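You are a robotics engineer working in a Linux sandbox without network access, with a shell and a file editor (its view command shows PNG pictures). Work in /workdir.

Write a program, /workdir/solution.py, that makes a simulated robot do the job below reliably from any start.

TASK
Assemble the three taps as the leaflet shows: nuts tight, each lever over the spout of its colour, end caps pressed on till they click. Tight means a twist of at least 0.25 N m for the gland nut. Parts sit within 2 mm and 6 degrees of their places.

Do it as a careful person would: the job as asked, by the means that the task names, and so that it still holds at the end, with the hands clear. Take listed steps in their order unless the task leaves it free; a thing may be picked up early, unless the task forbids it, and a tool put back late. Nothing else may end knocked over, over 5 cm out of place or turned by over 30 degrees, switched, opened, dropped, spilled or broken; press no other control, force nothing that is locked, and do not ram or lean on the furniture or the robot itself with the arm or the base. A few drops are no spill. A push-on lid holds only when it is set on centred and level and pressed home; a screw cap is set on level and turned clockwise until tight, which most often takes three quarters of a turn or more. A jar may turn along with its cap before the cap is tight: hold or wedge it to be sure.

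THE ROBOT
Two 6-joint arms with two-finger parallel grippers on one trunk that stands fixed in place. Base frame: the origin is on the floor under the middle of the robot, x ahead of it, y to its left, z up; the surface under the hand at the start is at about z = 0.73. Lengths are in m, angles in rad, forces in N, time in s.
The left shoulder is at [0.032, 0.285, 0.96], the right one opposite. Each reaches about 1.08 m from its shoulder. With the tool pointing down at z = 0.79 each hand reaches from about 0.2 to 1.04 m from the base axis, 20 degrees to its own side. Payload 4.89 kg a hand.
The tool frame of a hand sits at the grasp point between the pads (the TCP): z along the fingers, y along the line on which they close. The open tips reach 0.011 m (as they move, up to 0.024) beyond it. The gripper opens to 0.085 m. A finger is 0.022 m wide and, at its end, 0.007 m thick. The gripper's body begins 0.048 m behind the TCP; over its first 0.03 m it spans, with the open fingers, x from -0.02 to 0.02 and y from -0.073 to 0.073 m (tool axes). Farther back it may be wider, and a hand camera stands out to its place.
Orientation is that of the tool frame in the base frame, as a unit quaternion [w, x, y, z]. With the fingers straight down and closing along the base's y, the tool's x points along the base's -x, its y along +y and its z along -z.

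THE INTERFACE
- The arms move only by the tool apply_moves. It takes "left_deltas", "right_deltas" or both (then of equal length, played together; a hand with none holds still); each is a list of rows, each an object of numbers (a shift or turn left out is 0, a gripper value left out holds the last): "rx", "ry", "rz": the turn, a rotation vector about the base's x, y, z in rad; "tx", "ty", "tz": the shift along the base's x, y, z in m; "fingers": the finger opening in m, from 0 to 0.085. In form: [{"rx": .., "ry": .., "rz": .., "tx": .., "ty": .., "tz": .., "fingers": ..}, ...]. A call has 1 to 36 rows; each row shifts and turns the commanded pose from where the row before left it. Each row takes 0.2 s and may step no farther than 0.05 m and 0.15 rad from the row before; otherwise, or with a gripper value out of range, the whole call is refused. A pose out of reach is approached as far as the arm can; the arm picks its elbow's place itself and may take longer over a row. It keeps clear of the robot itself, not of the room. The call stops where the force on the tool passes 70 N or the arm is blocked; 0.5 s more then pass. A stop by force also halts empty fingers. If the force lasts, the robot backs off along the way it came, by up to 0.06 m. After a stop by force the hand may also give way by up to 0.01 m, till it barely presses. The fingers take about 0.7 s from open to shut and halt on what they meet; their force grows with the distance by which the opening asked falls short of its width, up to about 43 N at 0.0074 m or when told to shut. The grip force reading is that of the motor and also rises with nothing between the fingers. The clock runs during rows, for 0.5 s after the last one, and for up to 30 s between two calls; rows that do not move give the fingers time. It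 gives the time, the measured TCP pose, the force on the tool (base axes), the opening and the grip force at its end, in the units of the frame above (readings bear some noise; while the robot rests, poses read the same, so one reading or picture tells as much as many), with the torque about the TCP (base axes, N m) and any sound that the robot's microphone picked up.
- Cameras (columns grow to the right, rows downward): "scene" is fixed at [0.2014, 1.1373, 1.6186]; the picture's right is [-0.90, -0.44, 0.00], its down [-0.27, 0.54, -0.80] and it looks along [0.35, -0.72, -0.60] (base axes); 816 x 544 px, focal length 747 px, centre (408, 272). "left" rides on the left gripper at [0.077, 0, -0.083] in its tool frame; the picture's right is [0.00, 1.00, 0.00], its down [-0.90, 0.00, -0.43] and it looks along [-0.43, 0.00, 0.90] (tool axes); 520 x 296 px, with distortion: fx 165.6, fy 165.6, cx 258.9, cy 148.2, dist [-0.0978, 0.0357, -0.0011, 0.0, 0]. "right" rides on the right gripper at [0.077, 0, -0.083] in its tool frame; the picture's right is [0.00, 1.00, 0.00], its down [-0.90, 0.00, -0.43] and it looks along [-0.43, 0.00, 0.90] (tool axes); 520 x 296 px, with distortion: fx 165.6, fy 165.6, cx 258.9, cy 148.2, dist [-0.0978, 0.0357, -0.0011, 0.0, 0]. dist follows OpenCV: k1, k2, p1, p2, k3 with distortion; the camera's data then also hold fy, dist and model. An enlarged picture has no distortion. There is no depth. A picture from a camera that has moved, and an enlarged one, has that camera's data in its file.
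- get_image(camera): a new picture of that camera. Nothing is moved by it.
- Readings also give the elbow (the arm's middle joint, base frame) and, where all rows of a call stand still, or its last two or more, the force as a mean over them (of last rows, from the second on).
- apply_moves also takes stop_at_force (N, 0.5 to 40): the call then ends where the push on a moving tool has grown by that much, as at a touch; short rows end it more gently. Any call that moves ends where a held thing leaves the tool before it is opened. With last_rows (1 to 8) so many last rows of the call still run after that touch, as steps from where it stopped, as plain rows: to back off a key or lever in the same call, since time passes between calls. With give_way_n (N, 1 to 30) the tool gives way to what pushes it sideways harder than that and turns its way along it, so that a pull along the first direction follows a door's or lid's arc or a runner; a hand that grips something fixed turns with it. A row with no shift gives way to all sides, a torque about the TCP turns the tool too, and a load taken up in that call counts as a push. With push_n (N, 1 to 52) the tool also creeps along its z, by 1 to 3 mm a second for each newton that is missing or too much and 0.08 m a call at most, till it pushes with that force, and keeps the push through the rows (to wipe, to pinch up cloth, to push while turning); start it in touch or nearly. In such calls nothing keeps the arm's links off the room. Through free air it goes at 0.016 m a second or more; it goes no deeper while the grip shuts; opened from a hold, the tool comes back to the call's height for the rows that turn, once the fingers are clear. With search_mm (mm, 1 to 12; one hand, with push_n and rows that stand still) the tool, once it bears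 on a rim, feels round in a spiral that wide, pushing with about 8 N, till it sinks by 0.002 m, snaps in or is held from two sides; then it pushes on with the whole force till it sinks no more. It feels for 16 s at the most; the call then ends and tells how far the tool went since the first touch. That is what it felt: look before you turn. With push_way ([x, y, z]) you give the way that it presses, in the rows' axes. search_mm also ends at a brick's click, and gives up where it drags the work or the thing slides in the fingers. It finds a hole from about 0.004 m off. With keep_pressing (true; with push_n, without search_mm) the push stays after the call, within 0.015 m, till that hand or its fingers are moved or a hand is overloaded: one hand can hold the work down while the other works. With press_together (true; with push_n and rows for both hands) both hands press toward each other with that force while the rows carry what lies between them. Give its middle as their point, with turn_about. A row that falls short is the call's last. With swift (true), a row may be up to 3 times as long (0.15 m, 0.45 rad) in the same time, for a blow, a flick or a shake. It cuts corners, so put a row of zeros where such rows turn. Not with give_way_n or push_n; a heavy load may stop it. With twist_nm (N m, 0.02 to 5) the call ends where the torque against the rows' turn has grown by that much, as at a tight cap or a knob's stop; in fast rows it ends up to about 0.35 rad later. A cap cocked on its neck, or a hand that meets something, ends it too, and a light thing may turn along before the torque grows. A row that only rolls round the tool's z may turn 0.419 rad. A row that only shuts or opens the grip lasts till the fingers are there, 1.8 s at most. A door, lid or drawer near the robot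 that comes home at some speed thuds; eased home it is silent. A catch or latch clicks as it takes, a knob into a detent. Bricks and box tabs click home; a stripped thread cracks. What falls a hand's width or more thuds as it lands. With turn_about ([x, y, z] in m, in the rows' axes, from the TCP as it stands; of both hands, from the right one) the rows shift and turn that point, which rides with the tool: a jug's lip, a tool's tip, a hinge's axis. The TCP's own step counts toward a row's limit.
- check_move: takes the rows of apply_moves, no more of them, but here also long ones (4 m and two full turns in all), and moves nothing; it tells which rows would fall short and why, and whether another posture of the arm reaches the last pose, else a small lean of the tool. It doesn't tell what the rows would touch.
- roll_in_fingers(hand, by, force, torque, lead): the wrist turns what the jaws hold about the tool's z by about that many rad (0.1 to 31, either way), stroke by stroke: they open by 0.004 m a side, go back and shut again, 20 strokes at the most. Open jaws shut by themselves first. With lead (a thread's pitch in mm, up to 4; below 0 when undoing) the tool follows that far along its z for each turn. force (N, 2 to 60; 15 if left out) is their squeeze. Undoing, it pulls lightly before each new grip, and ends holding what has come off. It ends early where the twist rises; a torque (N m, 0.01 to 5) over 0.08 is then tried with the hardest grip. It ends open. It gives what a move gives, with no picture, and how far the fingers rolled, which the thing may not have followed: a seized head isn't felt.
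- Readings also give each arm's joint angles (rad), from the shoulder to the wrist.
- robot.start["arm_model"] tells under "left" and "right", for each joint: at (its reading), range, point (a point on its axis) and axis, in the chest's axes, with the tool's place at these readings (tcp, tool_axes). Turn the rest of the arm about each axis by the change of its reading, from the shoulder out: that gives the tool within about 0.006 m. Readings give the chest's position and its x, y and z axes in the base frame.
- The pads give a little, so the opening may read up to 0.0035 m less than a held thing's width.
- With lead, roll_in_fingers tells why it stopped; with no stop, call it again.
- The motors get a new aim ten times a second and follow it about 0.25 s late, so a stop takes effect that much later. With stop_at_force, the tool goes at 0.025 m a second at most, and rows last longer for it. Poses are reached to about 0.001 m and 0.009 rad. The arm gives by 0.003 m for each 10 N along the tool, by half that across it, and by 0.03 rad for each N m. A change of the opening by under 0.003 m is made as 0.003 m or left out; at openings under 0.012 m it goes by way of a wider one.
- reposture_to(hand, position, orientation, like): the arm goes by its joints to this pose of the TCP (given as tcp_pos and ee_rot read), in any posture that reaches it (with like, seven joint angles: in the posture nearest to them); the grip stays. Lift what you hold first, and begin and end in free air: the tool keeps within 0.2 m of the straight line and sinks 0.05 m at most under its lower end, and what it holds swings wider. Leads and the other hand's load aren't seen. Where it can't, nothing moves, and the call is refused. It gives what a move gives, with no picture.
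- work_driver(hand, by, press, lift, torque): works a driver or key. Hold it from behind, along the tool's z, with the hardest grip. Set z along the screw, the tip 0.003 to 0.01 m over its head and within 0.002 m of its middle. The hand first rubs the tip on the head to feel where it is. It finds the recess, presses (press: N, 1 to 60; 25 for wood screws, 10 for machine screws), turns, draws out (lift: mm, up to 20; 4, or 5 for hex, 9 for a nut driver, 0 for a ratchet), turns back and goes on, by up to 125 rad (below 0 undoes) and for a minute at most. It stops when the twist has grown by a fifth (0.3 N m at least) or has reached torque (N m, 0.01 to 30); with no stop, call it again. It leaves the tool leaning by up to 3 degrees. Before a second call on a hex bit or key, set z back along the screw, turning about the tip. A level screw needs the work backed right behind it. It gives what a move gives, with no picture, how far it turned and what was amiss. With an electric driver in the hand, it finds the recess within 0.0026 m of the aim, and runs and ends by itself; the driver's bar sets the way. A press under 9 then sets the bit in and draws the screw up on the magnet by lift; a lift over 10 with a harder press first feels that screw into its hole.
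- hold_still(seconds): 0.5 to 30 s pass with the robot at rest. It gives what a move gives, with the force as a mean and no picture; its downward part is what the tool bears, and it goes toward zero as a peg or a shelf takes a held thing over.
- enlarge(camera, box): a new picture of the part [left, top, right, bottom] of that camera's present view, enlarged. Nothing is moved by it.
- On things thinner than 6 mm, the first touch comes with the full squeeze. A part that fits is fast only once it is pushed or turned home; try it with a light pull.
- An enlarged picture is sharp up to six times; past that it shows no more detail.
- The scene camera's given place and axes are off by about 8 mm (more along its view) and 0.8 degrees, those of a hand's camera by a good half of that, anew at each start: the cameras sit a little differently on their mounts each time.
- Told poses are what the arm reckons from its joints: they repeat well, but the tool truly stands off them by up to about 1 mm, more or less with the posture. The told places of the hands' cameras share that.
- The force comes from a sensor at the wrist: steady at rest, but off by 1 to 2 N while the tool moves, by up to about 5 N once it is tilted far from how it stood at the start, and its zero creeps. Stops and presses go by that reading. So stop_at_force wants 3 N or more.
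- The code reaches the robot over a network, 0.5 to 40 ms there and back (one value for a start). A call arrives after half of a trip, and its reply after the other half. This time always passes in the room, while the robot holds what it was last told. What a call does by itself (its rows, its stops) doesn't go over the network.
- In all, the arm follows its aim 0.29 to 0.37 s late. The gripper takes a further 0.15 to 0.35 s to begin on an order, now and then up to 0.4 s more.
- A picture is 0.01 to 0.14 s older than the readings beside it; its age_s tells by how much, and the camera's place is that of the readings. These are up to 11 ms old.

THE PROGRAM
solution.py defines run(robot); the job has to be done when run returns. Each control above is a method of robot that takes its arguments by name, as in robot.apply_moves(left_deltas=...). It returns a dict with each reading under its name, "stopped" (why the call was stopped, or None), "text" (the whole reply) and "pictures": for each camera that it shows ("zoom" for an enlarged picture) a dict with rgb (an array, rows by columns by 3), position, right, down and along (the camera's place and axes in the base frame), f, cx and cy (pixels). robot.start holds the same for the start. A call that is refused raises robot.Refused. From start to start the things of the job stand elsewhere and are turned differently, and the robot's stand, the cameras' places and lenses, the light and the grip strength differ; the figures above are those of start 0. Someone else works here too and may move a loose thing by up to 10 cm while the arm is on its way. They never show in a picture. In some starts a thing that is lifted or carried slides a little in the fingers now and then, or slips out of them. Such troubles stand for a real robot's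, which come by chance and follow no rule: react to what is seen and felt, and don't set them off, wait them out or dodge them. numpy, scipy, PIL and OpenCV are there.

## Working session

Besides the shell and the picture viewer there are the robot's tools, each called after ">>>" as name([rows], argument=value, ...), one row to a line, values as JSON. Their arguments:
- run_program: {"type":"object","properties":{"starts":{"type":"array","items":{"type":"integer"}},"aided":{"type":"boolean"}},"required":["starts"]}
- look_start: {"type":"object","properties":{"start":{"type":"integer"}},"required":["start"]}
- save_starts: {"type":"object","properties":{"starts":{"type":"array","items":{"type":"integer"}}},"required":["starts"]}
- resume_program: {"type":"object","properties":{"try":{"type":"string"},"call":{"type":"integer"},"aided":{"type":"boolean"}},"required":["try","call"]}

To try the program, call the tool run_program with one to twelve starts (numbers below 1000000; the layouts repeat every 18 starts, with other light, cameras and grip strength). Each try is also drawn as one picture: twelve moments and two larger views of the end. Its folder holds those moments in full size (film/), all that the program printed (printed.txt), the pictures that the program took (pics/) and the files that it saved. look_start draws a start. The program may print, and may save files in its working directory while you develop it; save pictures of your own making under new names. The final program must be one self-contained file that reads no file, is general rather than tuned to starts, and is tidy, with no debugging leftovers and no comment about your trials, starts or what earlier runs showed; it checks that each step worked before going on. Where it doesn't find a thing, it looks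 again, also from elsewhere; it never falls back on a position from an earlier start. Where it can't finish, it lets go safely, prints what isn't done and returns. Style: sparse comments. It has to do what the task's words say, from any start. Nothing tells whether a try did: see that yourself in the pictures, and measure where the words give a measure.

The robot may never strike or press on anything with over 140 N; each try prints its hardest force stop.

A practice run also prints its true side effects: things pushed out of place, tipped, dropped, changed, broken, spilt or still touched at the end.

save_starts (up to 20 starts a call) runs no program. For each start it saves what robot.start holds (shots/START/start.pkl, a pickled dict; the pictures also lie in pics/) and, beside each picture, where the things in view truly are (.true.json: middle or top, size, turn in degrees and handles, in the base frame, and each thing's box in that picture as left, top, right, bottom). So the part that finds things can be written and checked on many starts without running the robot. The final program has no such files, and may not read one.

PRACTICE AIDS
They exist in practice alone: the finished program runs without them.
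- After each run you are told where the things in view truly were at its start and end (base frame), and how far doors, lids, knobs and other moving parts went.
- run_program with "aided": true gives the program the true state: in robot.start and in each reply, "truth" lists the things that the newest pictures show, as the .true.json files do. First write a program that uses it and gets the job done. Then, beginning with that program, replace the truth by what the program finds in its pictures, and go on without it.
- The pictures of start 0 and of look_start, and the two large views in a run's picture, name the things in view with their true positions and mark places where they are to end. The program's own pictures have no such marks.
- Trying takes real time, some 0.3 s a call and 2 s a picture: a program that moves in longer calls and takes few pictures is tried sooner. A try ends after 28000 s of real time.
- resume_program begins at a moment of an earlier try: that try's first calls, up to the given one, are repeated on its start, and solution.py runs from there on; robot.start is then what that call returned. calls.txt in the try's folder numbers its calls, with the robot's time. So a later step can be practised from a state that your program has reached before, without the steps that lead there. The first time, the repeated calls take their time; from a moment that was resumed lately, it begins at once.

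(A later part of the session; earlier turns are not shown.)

```bash
cd /workdir && cat src/10_geometry.py src/20_vision.py
```

```text
import itertools
import math

import cv2
import numpy as np
from scipy.optimize import least_squares
from scipy.spatial.transform import Rotation

MM = 0.001
DEG = math.pi / 180
UP = np.array([0.0, 0.0, 1.0])


class Trouble(Exception):
    """A step did not work."""


# ---------------------------------------------------------------- poses (4 x 4)

def pose(place=(0, 0, 0), axes=None):
    T = np.eye(4)
    T[:3, 3] = place
    if axes is not None:
        T[:3, :3] = axes
    return T


def turn(vector):
    return cv2.Rodrigues(np.array(vector, float))[0]


def turn_vector(axes):
    return Rotation.from_matrix(axes[:3, :3]).as_rotvec()


def spin(angle):
    return turn([0, 0, angle])


def carry(T, points):
    return np.asarray(points, float) @ T[:3, :3].T + T[:3, 3]


def shifted(T, by):
    return pose(T[:3, 3] + by, T[:3, :3])


def turned(T, axes, about):
    return pose(about + axes @ (T[:3, 3] - about), axes @ T[:3, :3])


def along(angle):
    return np.array([math.cos(angle), math.sin(angle), 0.0])


def heading(vector):
    return math.atan2(vector[1], vector[0])


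def wrapped(angle, period=2 * math.pi):
    return (angle + period / 2) % period - period / 2


def between(a, b):
    return math.atan2(np.linalg.norm(np.cross(a, b)), a @ b)


def aligning(a, b):
    """The shortest turn that takes direction a to direction b."""
    axis = np.cross(a, b)
    return turn(axis * between(a, b) / max(np.linalg.norm(axis), 1e-12))


def apart(a, b):
    return math.hypot(a[0] - b[0], a[1] - b[1])


def downward(facing, lean=0.0):
    """Tool axes: the camera looks out along `facing`, and the fingers lean that way by `lean`."""
    return spin(facing) @ turn([0, -lean, 0]) @ np.diag([-1.0, 1.0, -1.0])


def inverse(T):
    return np.linalg.inv(T)


# ---------------------------------------------------------------- pictures and edge fitting

class View:
    """An enlarged picture and its camera, corrected by the measured error of the mount."""

    def __init__(self, picture, mount):
        self.rgb = picture["rgb"].astype(np.float32)
        self.smooth = cv2.GaussianBlur(self.rgb, (0, 0), 0.8)
        self.size = np.array(self.rgb.shape[1::-1])
        self.f = picture["f"]
        self.centre = np.array([picture["cx"], picture["cy"]]) - 0.5
        self.told = camera_pose(picture)
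        self.hiders = []
        self.fields = {}
        self.remount(mount)

    def remount(self, mount):
        T = self.told @ pose(mount[:3], turn(mount[3:]))
        self.eye, self.axes = T[:3, 3], T[:3, :3]

    def pixel(self, points):
        q = (points - self.eye) @ self.axes
        return q[..., :2] / np.maximum(q[..., 2:], 1e-3) * self.f + self.centre

    def ray(self, uv):
        xy = (uv - self.centre) / self.f
        return np.concatenate([xy, np.ones_like(xy[..., :1])], -1) @ self.axes.T

    def on_level(self, uv, z):
        ray = self.ray(uv)
        return self.eye + ray * (z - self.eye[2]) / np.minimum(ray[..., 2:], -1e-3)

    def scale(self, point):
        """Pixels to the metre at that point."""
        return self.f / max((point - self.eye) @ self.axes[:, 2], 1e-3)

    def shows(self, uv, margin=3):
        return ((uv > margin) & (uv < self.size - 1 - margin)).all(-1)

    def sample(self, uv):
        uv = uv.astype(np.float32)
        return cv2.remap(self.smooth, uv[..., 0], uv[..., 1], cv2.INTER_LINEAR, borderMode=cv2.BORDER_REPLICATE)

    def field(self, shrink):
        if shrink not in self.fields:
            size = self.size // shrink
            whole = self.rgb[:size[1] * shrink, :size[0] * shrink]
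            self.fields[shrink] = edge_field(cv2.resize(whole, tuple(size), interpolation=cv2.INTER_AREA))
        return self.fields[shrink]

    def trace(self, shape, T, hide=True):
        """The shape's edges in sight: their points, pixels and unit normals in the picture."""
        points, ways = shape.edges(T, self.eye)
        uv = self.pixel(points)
        step = self.pixel(points + 1e-4 * ways) - uv
        length = np.linalg.norm(step, axis=1)
        keep = self.shows(uv) & (length > 0.3e-4 * self.scale(T[:3, 3]))
        for other, place in self.hiders if hide else ():
            keep[keep] = ~other.hides(carry(inverse(place), points[keep]), carry(inverse(place), self.eye))
        return points[keep], uv[keep], step[keep][:, ::-1] * [1, -1] / length[keep, None]


def camera_pose(picture):
    axes = np.array([picture["right"], picture["down"], picture["along"]]).T
    return pose(picture["position"], Rotation.from_matrix(axes).as_matrix())


def edge_field(image, valid=None):
    """Complex picture: the size is near 1 on a clear edge, the angle twice that of its normal."""
    image = cv2.GaussianBlur(image, (0, 0), 0.8)
    slope = (cv2.Sobel(image, -1, 1, 0) + 1j * cv2.Sobel(image, -1, 0, 1)) / 8
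    square, energy = (slope * slope).sum(2), (np.abs(slope) ** 2).sum(2)
    parts = cv2.GaussianBlur(np.dstack([square.real, square.imag, energy]).astype(np.float32), (0, 0), 0.8)
    grain = np.percentile(parts[..., 2] if valid is None else parts[..., 2][valid], 35)
    floor = 2.5 * grain + 0.3 + 0.15 * cv2.GaussianBlur(parts[..., 2], (0, 0), 3)
    return ((parts[..., 0] + 1j * parts[..., 1]) / (parts[..., 2] + floor)).astype(np.complex64)


def doubled(normals):
    return ((normals[:, 0] - 1j * normals[:, 1]) ** 2).astype(np.complex64)


def agreement(shape, T, views):
    """How much of the shape's edges the pictures show, from about 0 to 1."""
    total, count = 0.0, 0
    for view in views:
        _, uv, normals = view.trace(shape, T)
        u, v = np.rint(uv).astype(int).T
        total += (view.field(1)[v, u] * doubled(normals)).real.sum()
        count += max(len(uv), shape.least)
    return total / count


def slide(shape, T, view, reach):
    """The best shift of the shape across the picture: its score and the pixel of the shape's origin."""
    scale = view.scale(T[:3, 3])
    shrink = max(1, round(scale * 0.55 * MM))
    field = view.field(shrink)
    _, uv, normals = view.trace(shape, T)
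    origin = view.pixel(T[:3, 3])
    if len(uv) < shape.least / 2:
        return 0.0, origin
    stride = 1 + len(uv) // 160
    u, v = np.rint((uv[::stride] + 0.5) / shrink - 0.5).astype(int).T
    span = math.ceil(reach * scale / shrink)
    windows = np.lib.stride_tricks.sliding_window_view(np.pad(field, span + 1), (2 * span + 1,) * 2)
    scores = np.tensordot(doubled(normals[::stride]), windows[v + 1, u + 1], 1).real
    row, column = np.unravel_index(scores.argmax(), scores.shape)
    return scores.max() / max(len(u), shape.least / stride), origin + shrink * np.array([column - span, row - span])


def nearest_edges(view, uv, normals, span):
    """For each point, the distance along its normal to the likeliest edge, and that edge's weight."""
    steps = np.arange(-span - 2, span + 3)
    line = uv[:, None] + steps[:, None] * normals[:, None]
    sideways = normals[:, None, ::-1] * [1, -1]
    colours = sum(view.sample(line + k * sideways) for k in (-3, -1.5, 0, 1.5, 3)) / 5
    slope = np.linalg.norm(colours[:, 2:] - colours[:, :-2], axis=2) / 2
    before, at, after = slope[:, :-2], slope[:, 1:-1], slope[:, 2:]
    merit = np.sqrt(at) * ((at >= before) & (at > after)) * np.exp(-0.7 * (steps[2:-2] / span) ** 2)
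    pick = np.arange(len(uv)), merit.argmax(1)
    fraction = 0.5 * (before[pick] - after[pick]) / np.minimum(before[pick] - 2 * at[pick] + after[pick], -1e-6)
    weight = (merit[pick] > 0) * at[pick] ** 2 / (at[pick] ** 2 + 9)
    return steps[2:-2][pick[1]] + np.clip(fraction, -0.5, 0.5), weight


def refine(shape, T, views, play, prior=None):
    """Draws the shape onto the edges. `play` is the spread round `prior`, in shifts and turns of its own axes."""
    prior = T if prior is None else prior
    for span in (1.0, 0.8, 0.6, 0.5, 0.4, 0.3, 0.3, 0.3):
        rows, gaps, weights = [], [], []
        for view in views:
            points, uv, normals = view.trace(shape, T)
            if not len(uv):
                continue
            scale = view.scale(T[:3, 3])
            gap, weight = nearest_edges(view, uv, normals, max(2, round(span * MM * scale)))
            q = (points - view.eye) @ view.axes
            pull = np.c_[normals, -(normals * q[:, :2]).sum(1) / q[:, 2]] * view.f / q[:, 2:] @ view.axes.T
            rows.append(np.c_[pull @ T[:3, :3], np.cross(points - T[:3, 3], pull) @ T[:3, :3]])
            gaps.append(gap)
            weights.append(weight)
        if not rows:
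            break
        rows, gaps, weights = np.vstack(rows), np.concatenate(gaps), np.concatenate(weights)
        offset = inverse(T) @ prior
        back = np.r_[offset[:3, 3], turn_vector(offset)]
        stiffness = np.diag(1 / np.square(play))
        step = np.zeros(6)
        for softness in (12, 6, 3):
            w = 0.1 * weights / (1 + ((gaps - rows @ step) / (softness * span * 0.7)) ** 2)
            step = np.linalg.solve(rows.T @ (rows * w[:, None]) + stiffness, rows.T @ (w * gaps) + stiffness @ back)
        T = T @ pose(step[:3], turn(step[3:]))
    return T


def locate(shape, guesses, views, reach, play, tries=4):
    """Searches within `reach` of each guessed pose; gives the best pose and its agreement."""
    starts = []
    for guess in guesses:
        score, normal, target = 0.0, np.eye(3) * 1e-3, guess[:3, 3] * 1e-3
        for view in views:
            part, uv = slide(shape, guess, view, reach)
            ray = view.ray(uv) / np.linalg.norm(view.ray(uv))
            across = np.eye(3) - np.outer(ray, ray)
            score, normal, target = score + part, normal + across, target + across @ view.eye
        starts.append((score, pose(np.linalg.solve(normal, target), guess[:3, :3])))
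    starts.sort(key=lambda start: -start[0])
    fits = [refine(shape, T, views, play) for _, T in starts[:tries]]
    scores = [agreement(shape, T, views) for T in fits]
    return fits[int(np.argmax(scores))], max(scores)
```

```bash
cd /workdir && cat src/30_shapes.py src/40_arm.py src/50_calibrate.py
```

```text
# ---------------------------------------------------------------- the things' shapes (given in mm)

class Shape:
    """Edges to look for, and the solids that can hide them.

    tubes: (inner radius, outer radius, z0, z1); blocks: (x0, x1, y0, y1, z0, z1);
    lines: polylines; walls: (radius, z0, z1), whose outline depends on the view.
    """

    def __init__(self, tubes=(), blocks=(), lines=(), walls=()):
        self.tubes = np.array(tubes, float).reshape(-1, 4) * MM
        self.blocks = np.array(blocks, float).reshape(-1, 3, 2) * MM
        self.walls = np.array(walls, float).reshape(-1, 3) * MM
        self.points, self.ways = np.zeros((2, 0, 3))
        for line in lines:
            for a, b in itertools.pairwise(np.array(line, float)):
                length = np.linalg.norm(b - a)
                count = max(1, round(length))
                shares = (np.arange(count)[:, None] + 0.5) / count
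                self.points = np.r_[self.points, (a + shares * (b - a)) * MM]
                self.ways = np.r_[self.ways, [(b - a) / length] * count]
        self.least = max(20, len(self.points) // 4)

    def hides(self, points, eye):
        """Whether the solids lie between each point and the eye, all in the shape's axes."""
        rays = eye - points
        rays /= np.linalg.norm(rays, axis=1)[:, None]
        hidden = np.zeros(len(points), bool)
        skin = 0.25 * MM
        with np.errstate(divide="ignore", invalid="ignore"):
            for block in self.blocks:
                ends = np.sort((block + [skin, -skin] - points[..., None]) / rays[..., None], 2)
                hidden |= np.maximum(ends[..., 0].max(1), 0) < ends[..., 1].min(1)
            flat = (rays[:, :2] ** 2).sum(1)
            nearest = -(points[:, :2] * rays[:, :2]).sum(1) / flat
            for inner, outer, z0, z1 in self.tubes:
                ends = np.sort((np.array([z0 + skin, z1 - skin]) - points[:, 2:]) / rays[:, 2:], 1)
                ends[:, 0] = np.maximum(ends[:, 0], 0)
                ranges = np.c_[ends, np.clip(nearest, ends[:, 0], ends[:, 1])]
                radii = np.linalg.norm(points[:, None, :2] + ranges[..., None] * rays[:, None, :2], axis=2)
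                hidden |= (ends[:, 0] < ends[:, 1]) & (radii.min(1) < outer - skin) & (radii.max(1) > inner + skin)
        return hidden

    def edges(self, T, eye):
        eye = carry(inverse(T), eye)
        points, ways = [self.points], [self.ways]
        for radius, z0, z1 in self.walls:
            if math.hypot(*eye[:2]) > 1.5 * radius:
                heights = np.arange(z0 + MM / 2, z1, MM)[:, None]
                for side in (-1, 1):
                    angle = heading(eye) + side * math.acos(radius / math.hypot(*eye[:2]))
                    points.append(radius * along(angle) + heights * UP)
                    ways.append(np.tile(UP, (len(heights), 1)))
        points, ways = np.vstack(points), np.vstack(ways)
        seen = ~self.hides(points, eye)
        return carry(T, points[seen]), ways[seen] @ T[:3, :3].T


def arc(radius, z, first=0.0, last=360.0, centre=(0, 0)):
    angles = np.radians(np.linspace(first, last, 2 + round(abs(last - first) * DEG * radius)))
    return np.c_[centre[0] + radius * np.cos(angles), centre[1] + radius * np.sin(angles), np.full_like(angles, z)]


def rectangle(x0, x1, y0, y1, z):
    return [(x0, y0, z), (x1, y0, z), (x1, y1, z), (x0, y1, z), (x0, y0, z)]


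def lever_outline(z):
    half = np.r_[[(0, 13.4, z)], arc(6.1, z, 90, 0, (7.3, 7.3)), arc(2.8, z, 0, -90, (10.6, -10.7)),
                 [(7.5, -13.5, z)], arc(5.5, z, 0, -90, (2, -46.6)), [(0, -52.1, z)]]
    return [half, half * [-1, 1, 1]]


SIGNS = (-1, 1)
SPINDLE = ([arc(7.9, 50), arc(7.1, 51.3), rectangle(-3.8, 3.8, -3.8, 3.8, 64.9), arc(2, 72.7)]
           + [[(3.8 * a, 3.8 * b, 51.3), (3.8 * a, 3.8 * b, 64.9)] for a in SIGNS for b in SIGNS])
LUGS = ([[(12 * a, -2.3, z), (15.6 * a, -2.3, z), (15.6 * a, 2.3, z), (12 * a, 2.3, z)]
         for a in SIGNS for z in (21.5, 25.7)]
        + [[(15.6 * a, 2.3 * b, 21.5), (15.6 * a, 2.3 * b, 25.7)] for a in SIGNS for b in SIGNS])

# Each part has its origin in the middle of its foot; the lever's is under its socket, with the handle along -y.
CARTRIDGE = Shape(tubes=[(0, 11.8, 0, 26.2), (0, 7.9, 26, 50.5), (0, 2.8, 64.5, 72.4)],
                  blocks=[(-3.8, 3.8, -3.8, 3.8, 50, 64.9), (-15.6, 15.6, -2.3, 2.3, 21.5, 25.7)],
                  lines=[arc(11.8, 0), arc(11.8, 26.2), arc(7.9, 26.3)] + SPINDLE + LUGS,
                  walls=[(11.8, 0, 26), (7.9, 26.5, 50), (2.8, 65, 71)])
RING = Shape(tubes=[(8.9, 14.5, 0, 7.6)], walls=[(14.5, 0.5, 7)],
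             lines=[arc(14.5, 0.4), arc(14.5, 7.3), arc(9.6, 7.8), arc(8.7, 6.7), arc(8.7, 0.8)])
NUT = Shape(tubes=[(8.9, 21.2, 16.5, 20), (17, 21.4, 0, 17)], walls=[(21.7, 0.5, 17)],
            lines=[arc(21.1, 19.8), arc(8.9, 19.8), arc(21.6, 0.4), arc(17, 0)])
COLLAR = Shape(tubes=[(8.6, 19, 0, 8), (8.6, 14.9, 7, 11)], walls=[(19, 0.5, 7.5)],
               lines=[arc(8.6, 11), arc(14.9, 11), arc(19, 7.9), arc(19, 0), arc(8.8, 0)])
LEVER = Shape(blocks=[(-13.4, 13.4, -10.7, 7.3, 0, 13.3), (-11.4, 11.4, -13, 11.4, 0, 13.3),
                      (-7.5, 7.5, -46.6, 13.4, 0, 13.3), (-5.5, 5.5, -51, 0, 0, 13.3)],
              lines=lever_outline(0.3) + lever_outline(13.3))
CAP = Shape(tubes=[(0, 9.6, 0, 9.2), (0, 8, 9, 10.8)], walls=[(9.7, 0.5, 9)],
            lines=[arc(8, 10.8), arc(9.6, 9.2), arc(9.7, 0.3)])
RIM = Shape(lines=[arc(r, 0, a + 16, a + 164) for r in (16.5, 13.75) for a in (0, 180)])


# ---------------------------------------------------------------- one arm with its camera

class Arm:
    def __init__(self, robot, readings, side):
        self.robot, self.readings, self.side = robot, readings, side
        model = robot.start["arm_model"][side]
        chest = pose(readings["chest position"], np.array(readings["chest axes"]).T)
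        self.used = [i for i, axis in enumerate(model["axis"]) if any(axis)]
        self.zero = np.array(model["at"])[self.used]
        self.limits = np.array(model["range"])[self.used] + [0.08, -0.08]
        self.limits[2, 0] += 0.15
        self.hinges = carry(chest, model["point"])[self.used]
        self.hinge_axes = np.array(model["axis"])[self.used] @ chest[:3, :3].T
        self.zero_tool = chest @ pose(model["tcp"], Rotation.from_matrix(np.array(model["tool_axes"]).T).as_matrix())
        self.base = self.hinges[0]
        picture = robot.start["pictures"][side]
        self.lens = picture
        self.camera = inverse(self.tool) @ camera_pose(picture)
        self.mount = np.zeros(6)

    def reading(self, name):
        return np.array(self.readings[f"{self.side}_{name}"])

    @property
    def tool(self):
        w, x, y, z = self.reading("ee_rot")
        return pose(self.reading("tcp_pos"), Rotation.from_quat([x, y, z, w]).as_matrix())

    @property
    def opening(self):
        return float(self.reading("opening"))

    @property
    def joints(self):
        return self.reading("joint angles")[self.used]

    def forward(self, joints):
        """The tool's pose at these joint angles, and its Jacobian."""
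        T, hinges, axes = np.eye(4), [], []
        for hinge, axis, angle in zip(self.hinges, self.hinge_axes, joints - self.zero):
            hinges.append(carry(T, hinge))
            axes.append(T[:3, :3] @ axis)
            T = T @ turned(np.eye(4), turn(axis * angle), hinge)
        T = T @ self.zero_tool
        return T, np.c_[np.cross(axes, T[:3, 3] - np.array(hinges)), axes].T

    def solve(self, goal):
        """The joint angles for this pose, or None where it is out of easy reach."""
        joints = self.zero.copy()
        joints[0] += self.hinge_axes[0, 2] * (heading(goal[:3, 3] - self.base)
                                              - heading(self.zero_tool[:3, 3] - self.base))
        joints[5] += turn_vector(inverse(self.forward(joints)[0]) @ goal)[2] * self.roll_sign
        for _ in range(25):
            T, jacobian = self.forward(joints)
            error = np.r_[goal[:3, 3] - T[:3, 3], turn_vector(goal[:3, :3] @ T[:3, :3].T)]
            if np.abs(error).max() < 1e-4:
                joints[5] = wrapped(joints[5])
                inside = ((joints > self.limits[:, 0]) & (joints < self.limits[:, 1])).all()
                return joints if inside and 0.4 < joints[4] < 2.75 else None
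            step = np.linalg.solve(jacobian.T @ jacobian + 1e-5 * np.eye(6), jacobian.T @ error)
            joints += step / max(1, np.abs(step).max() / 0.5)
            joints[2] = max(joints[2], 0.1)
        return None

    @property
    def roll_sign(self):
        return np.sign(self.hinge_axes[5] @ self.zero_tool[:3, 2])

    def reaches(self, *goals):
        return all(self.solve(goal) is not None for goal in goals)

    def call(self, control, **arguments):
        reply = getattr(self.robot, control)(**arguments)
        self.readings.update(reply)
        return reply

    def rows(self, rows, **options):
        """Plays the rows; tells why they were stopped, if they were."""
        for first in range(0, len(rows), 36):
            stopped = self.call("apply_moves", **{f"{self.side}_deltas": rows[first:first + 36]}, **options)["stopped"]
            if stopped:
                return stopped
        return None

    def path(self, goals, stride):
        """Rows along straight lines through the goals, turning the way that the wrist allows."""
        rows, T, joints = [], self.tool, self.joints
        for goal in goals:
            ahead = self.solve(goal)
            way = goal[:3, 3] - T[:3, 3]
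            relative = T[:3, :3].T @ goal[:3, :3]
            swing = aligning(UP, relative[:, 2])
            roll = turn_vector(swing.T @ relative)[2]
            if ahead is not None:
                by_joint = (ahead[5] - joints[5]) * self.roll_sign
                roll += 2 * math.pi * round((by_joint - roll) / (2 * math.pi)) if abs(roll) > 0.5 else 0
                joints = ahead
            swing = turn_vector(swing)
            count = math.ceil(max(np.linalg.norm(way) / stride, math.hypot(roll, *swing) / 0.14, 1))
            last = T[:3, :3]
            for share in np.arange(1, count + 1) / count:
                axes = T[:3, :3] @ turn(swing * share) @ spin(roll * share)
                rows.append(row(way / count, turn_vector(axes @ last.T)))
                last = axes
            T = goal
        return rows

    def go(self, *goals, stride=0.045, fingers=None, **options):
        rows = self.path(goals, stride)
        if fingers is not None:
            rows[0]["fingers"] = fingers
        return self.rows(rows, **options)

    def settle(self, goal, point):
        """Goes to the goal and trims what is left of the error at `point`, given in the tool's axes."""
        self.go(goal)
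        for _ in range(3):
            error = carry(goal, point) - carry(self.tool, point)
            if np.linalg.norm(error[:2]) < 0.35 * MM:
                break
            self.rows([row(error + 2 * MM * UP), row(-2 * MM * UP)])

    def grip(self, opening):
        self.rows([{"fingers": float(np.clip(opening, 0, 0.085))}])
        return self.opening

    def box(self, tool, points):
        """The part of the camera's picture that holds these points, were the tool there."""
        x, y, z = carry(inverse(tool @ self.camera @ pose(self.mount[:3], turn(self.mount[3:]))), points).T
        x, y = x / np.maximum(z, 1e-3), y / np.maximum(z, 1e-3)
        k1, k2 = self.lens["dist"][:2]
        squared = np.minimum(x * x + y * y, 3)
        bend = self.lens["f"] * (1 + k1 * squared + k2 * squared ** 2)
        u, v = self.lens["cx"] + bend * x, self.lens["cy"] + bend * y
        return np.array([u.min(), v.min(), u.max(), v.max()])

    def sees(self, tool, point, radius):
        """Whether the point and its surroundings lie in the clear part of the picture, were the tool there."""
        camera = tool @ self.camera
        ray = point - camera[:3, 3]
        box = self.box(tool, point + radius * np.r_[camera[:3, :2].T, -camera[:3, :2].T])
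        height, width = self.lens["rgb"].shape[:2]
        framed = box[0] > 0.15 * width and box[1] > 0 and box[2] < 0.85 * width and box[3] < 0.68 * height
        return framed and between(ray, -UP) < 55 * DEG

    def look(self, point, radius):
        """An enlarged picture of what lies within `radius` of the point."""
        camera = self.tool @ self.camera
        box = self.box(self.tool, point + radius * np.r_[camera[:3, :2].T, -camera[:3, :2].T])
        size = np.array(self.lens["rgb"].shape[1::-1])
        half = np.minimum(size / 2, size * max((box[2:] - box[:2]) / size / 2))
        middle = np.clip((box[:2] + box[2:]) / 2, half, size - half)
        box = np.rint(np.r_[middle - half, middle + half]).astype(int).tolist()
        view = View(self.robot.enlarge(camera=self.side, box=box)["pictures"]["zoom"], self.mount)
        view.hiders.append((fingers(self.opening), self.tool))
        return view


def tip_reach(opening):
    """How far the fingertips reach beyond the TCP."""
    return np.interp(opening / MM, [0, 18, 30, 44, 60, 85], [24, 24.2, 23.5, 21.6, 18.6, 11]) * MM


def fingers(opening):
    inner, tip = opening / MM / 2 + 0.5, tip_reach(opening) / MM
    return Shape(blocks=[(-12, 12, *sorted((side * inner, side * (inner + 14))), tip - 70, tip + 0.5) for side in SIGNS])


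def row(shift=(0, 0, 0), rotation=(0, 0, 0)):
    return dict(zip(("tx", "ty", "tz", "rx", "ry", "rz"), map(float, (*shift, *rotation))))


# ---------------------------------------------------------------- the cameras' mounts

def within_reach(arm, T):
    """The pose, drawn toward the arm's base until the arm gets there."""
    inward = along(heading(arm.base - T[:3, 3]))
    for back in np.arange(0, 0.5, 0.01):
        if arm.reaches(shifted(T, back * inward)):
            return shifted(T, back * inward)
    return None


def calibrate(arm, marks):
    """Looks at the marks, (shape, pose) each, from all round; solves for the camera's mount and their places."""
    middle = np.mean([T[:3, 3] for _, T in marks], 0)
    outward = heading(middle - arm.base)
    places = np.array([T[:3, 3] for _, T in marks])
    sights = []

    def misfit(x):
        errors = [x[:6] / np.repeat([4 * MM, 0.5 * DEG], 3), (x[6:] - first.ravel()) / (15 * MM)]
        for view, index, uv in sights:
            view.remount(x[:6])
            place = x[6 + 3 * index:9 + 3 * index]
            error = (view.pixel(place) - uv) / view.scale(place) / (0.25 * MM)
            errors.append(error / (1 + error @ error / 16) ** 0.25)
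        return np.concatenate(errors)

    first = places.copy()
    for facing, lean, ahead, aside, height in (
            (0, 0, 0.05, 0, 0.10), (0, -0.4, 0, 0, 0.12), (0, 0.5, -0.04, 0, 0.12), (1.3, 0, 0.02, 0, 0.09),
            (2.6, 0, 0.04, 0, 0.09), (0.6, 0, 0, 0.09, 0.12), (0, 0, 0.03, 0, 0.22), (-0.6, 0, 0, -0.09, 0.12),
            (-1.3, 0, 0.02, 0, 0.09), (-2.6, 0, 0.04, 0, 0.09)):
        place = middle + spin(outward + facing) @ [ahead, aside, height]
        place[2] = max(place[2], 0.90)
        goal = within_reach(arm, pose(place, downward(outward + facing, lean)))
        if goal is None:
            continue
        arm.go(goal, fingers=0.085)
        for index, (shape, T) in enumerate(marks):
            if not arm.sees(arm.tool, places[index], 0.02):
                continue
            view = arm.look(places[index], 0.034)
            T, score = locate(shape, [pose(places[index], T[:3, :3])], [view], 14 * MM, [0.02] * 3 + [0.01] * 3)
            if score > 0.3:
                sights.append((view, index, view.pixel(T[:3, 3])))
        x = least_squares(misfit, np.r_[arm.mount, places.ravel()], x_scale=MM).x
        arm.mount, places = x[:6], x[6:].reshape(-1, 3)
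    errors = np.abs(misfit(x)[len(x):])
    print(len(sights), np.round(x * 1000, 2), np.median(errors), errors.max())  # DEV
    return places
```

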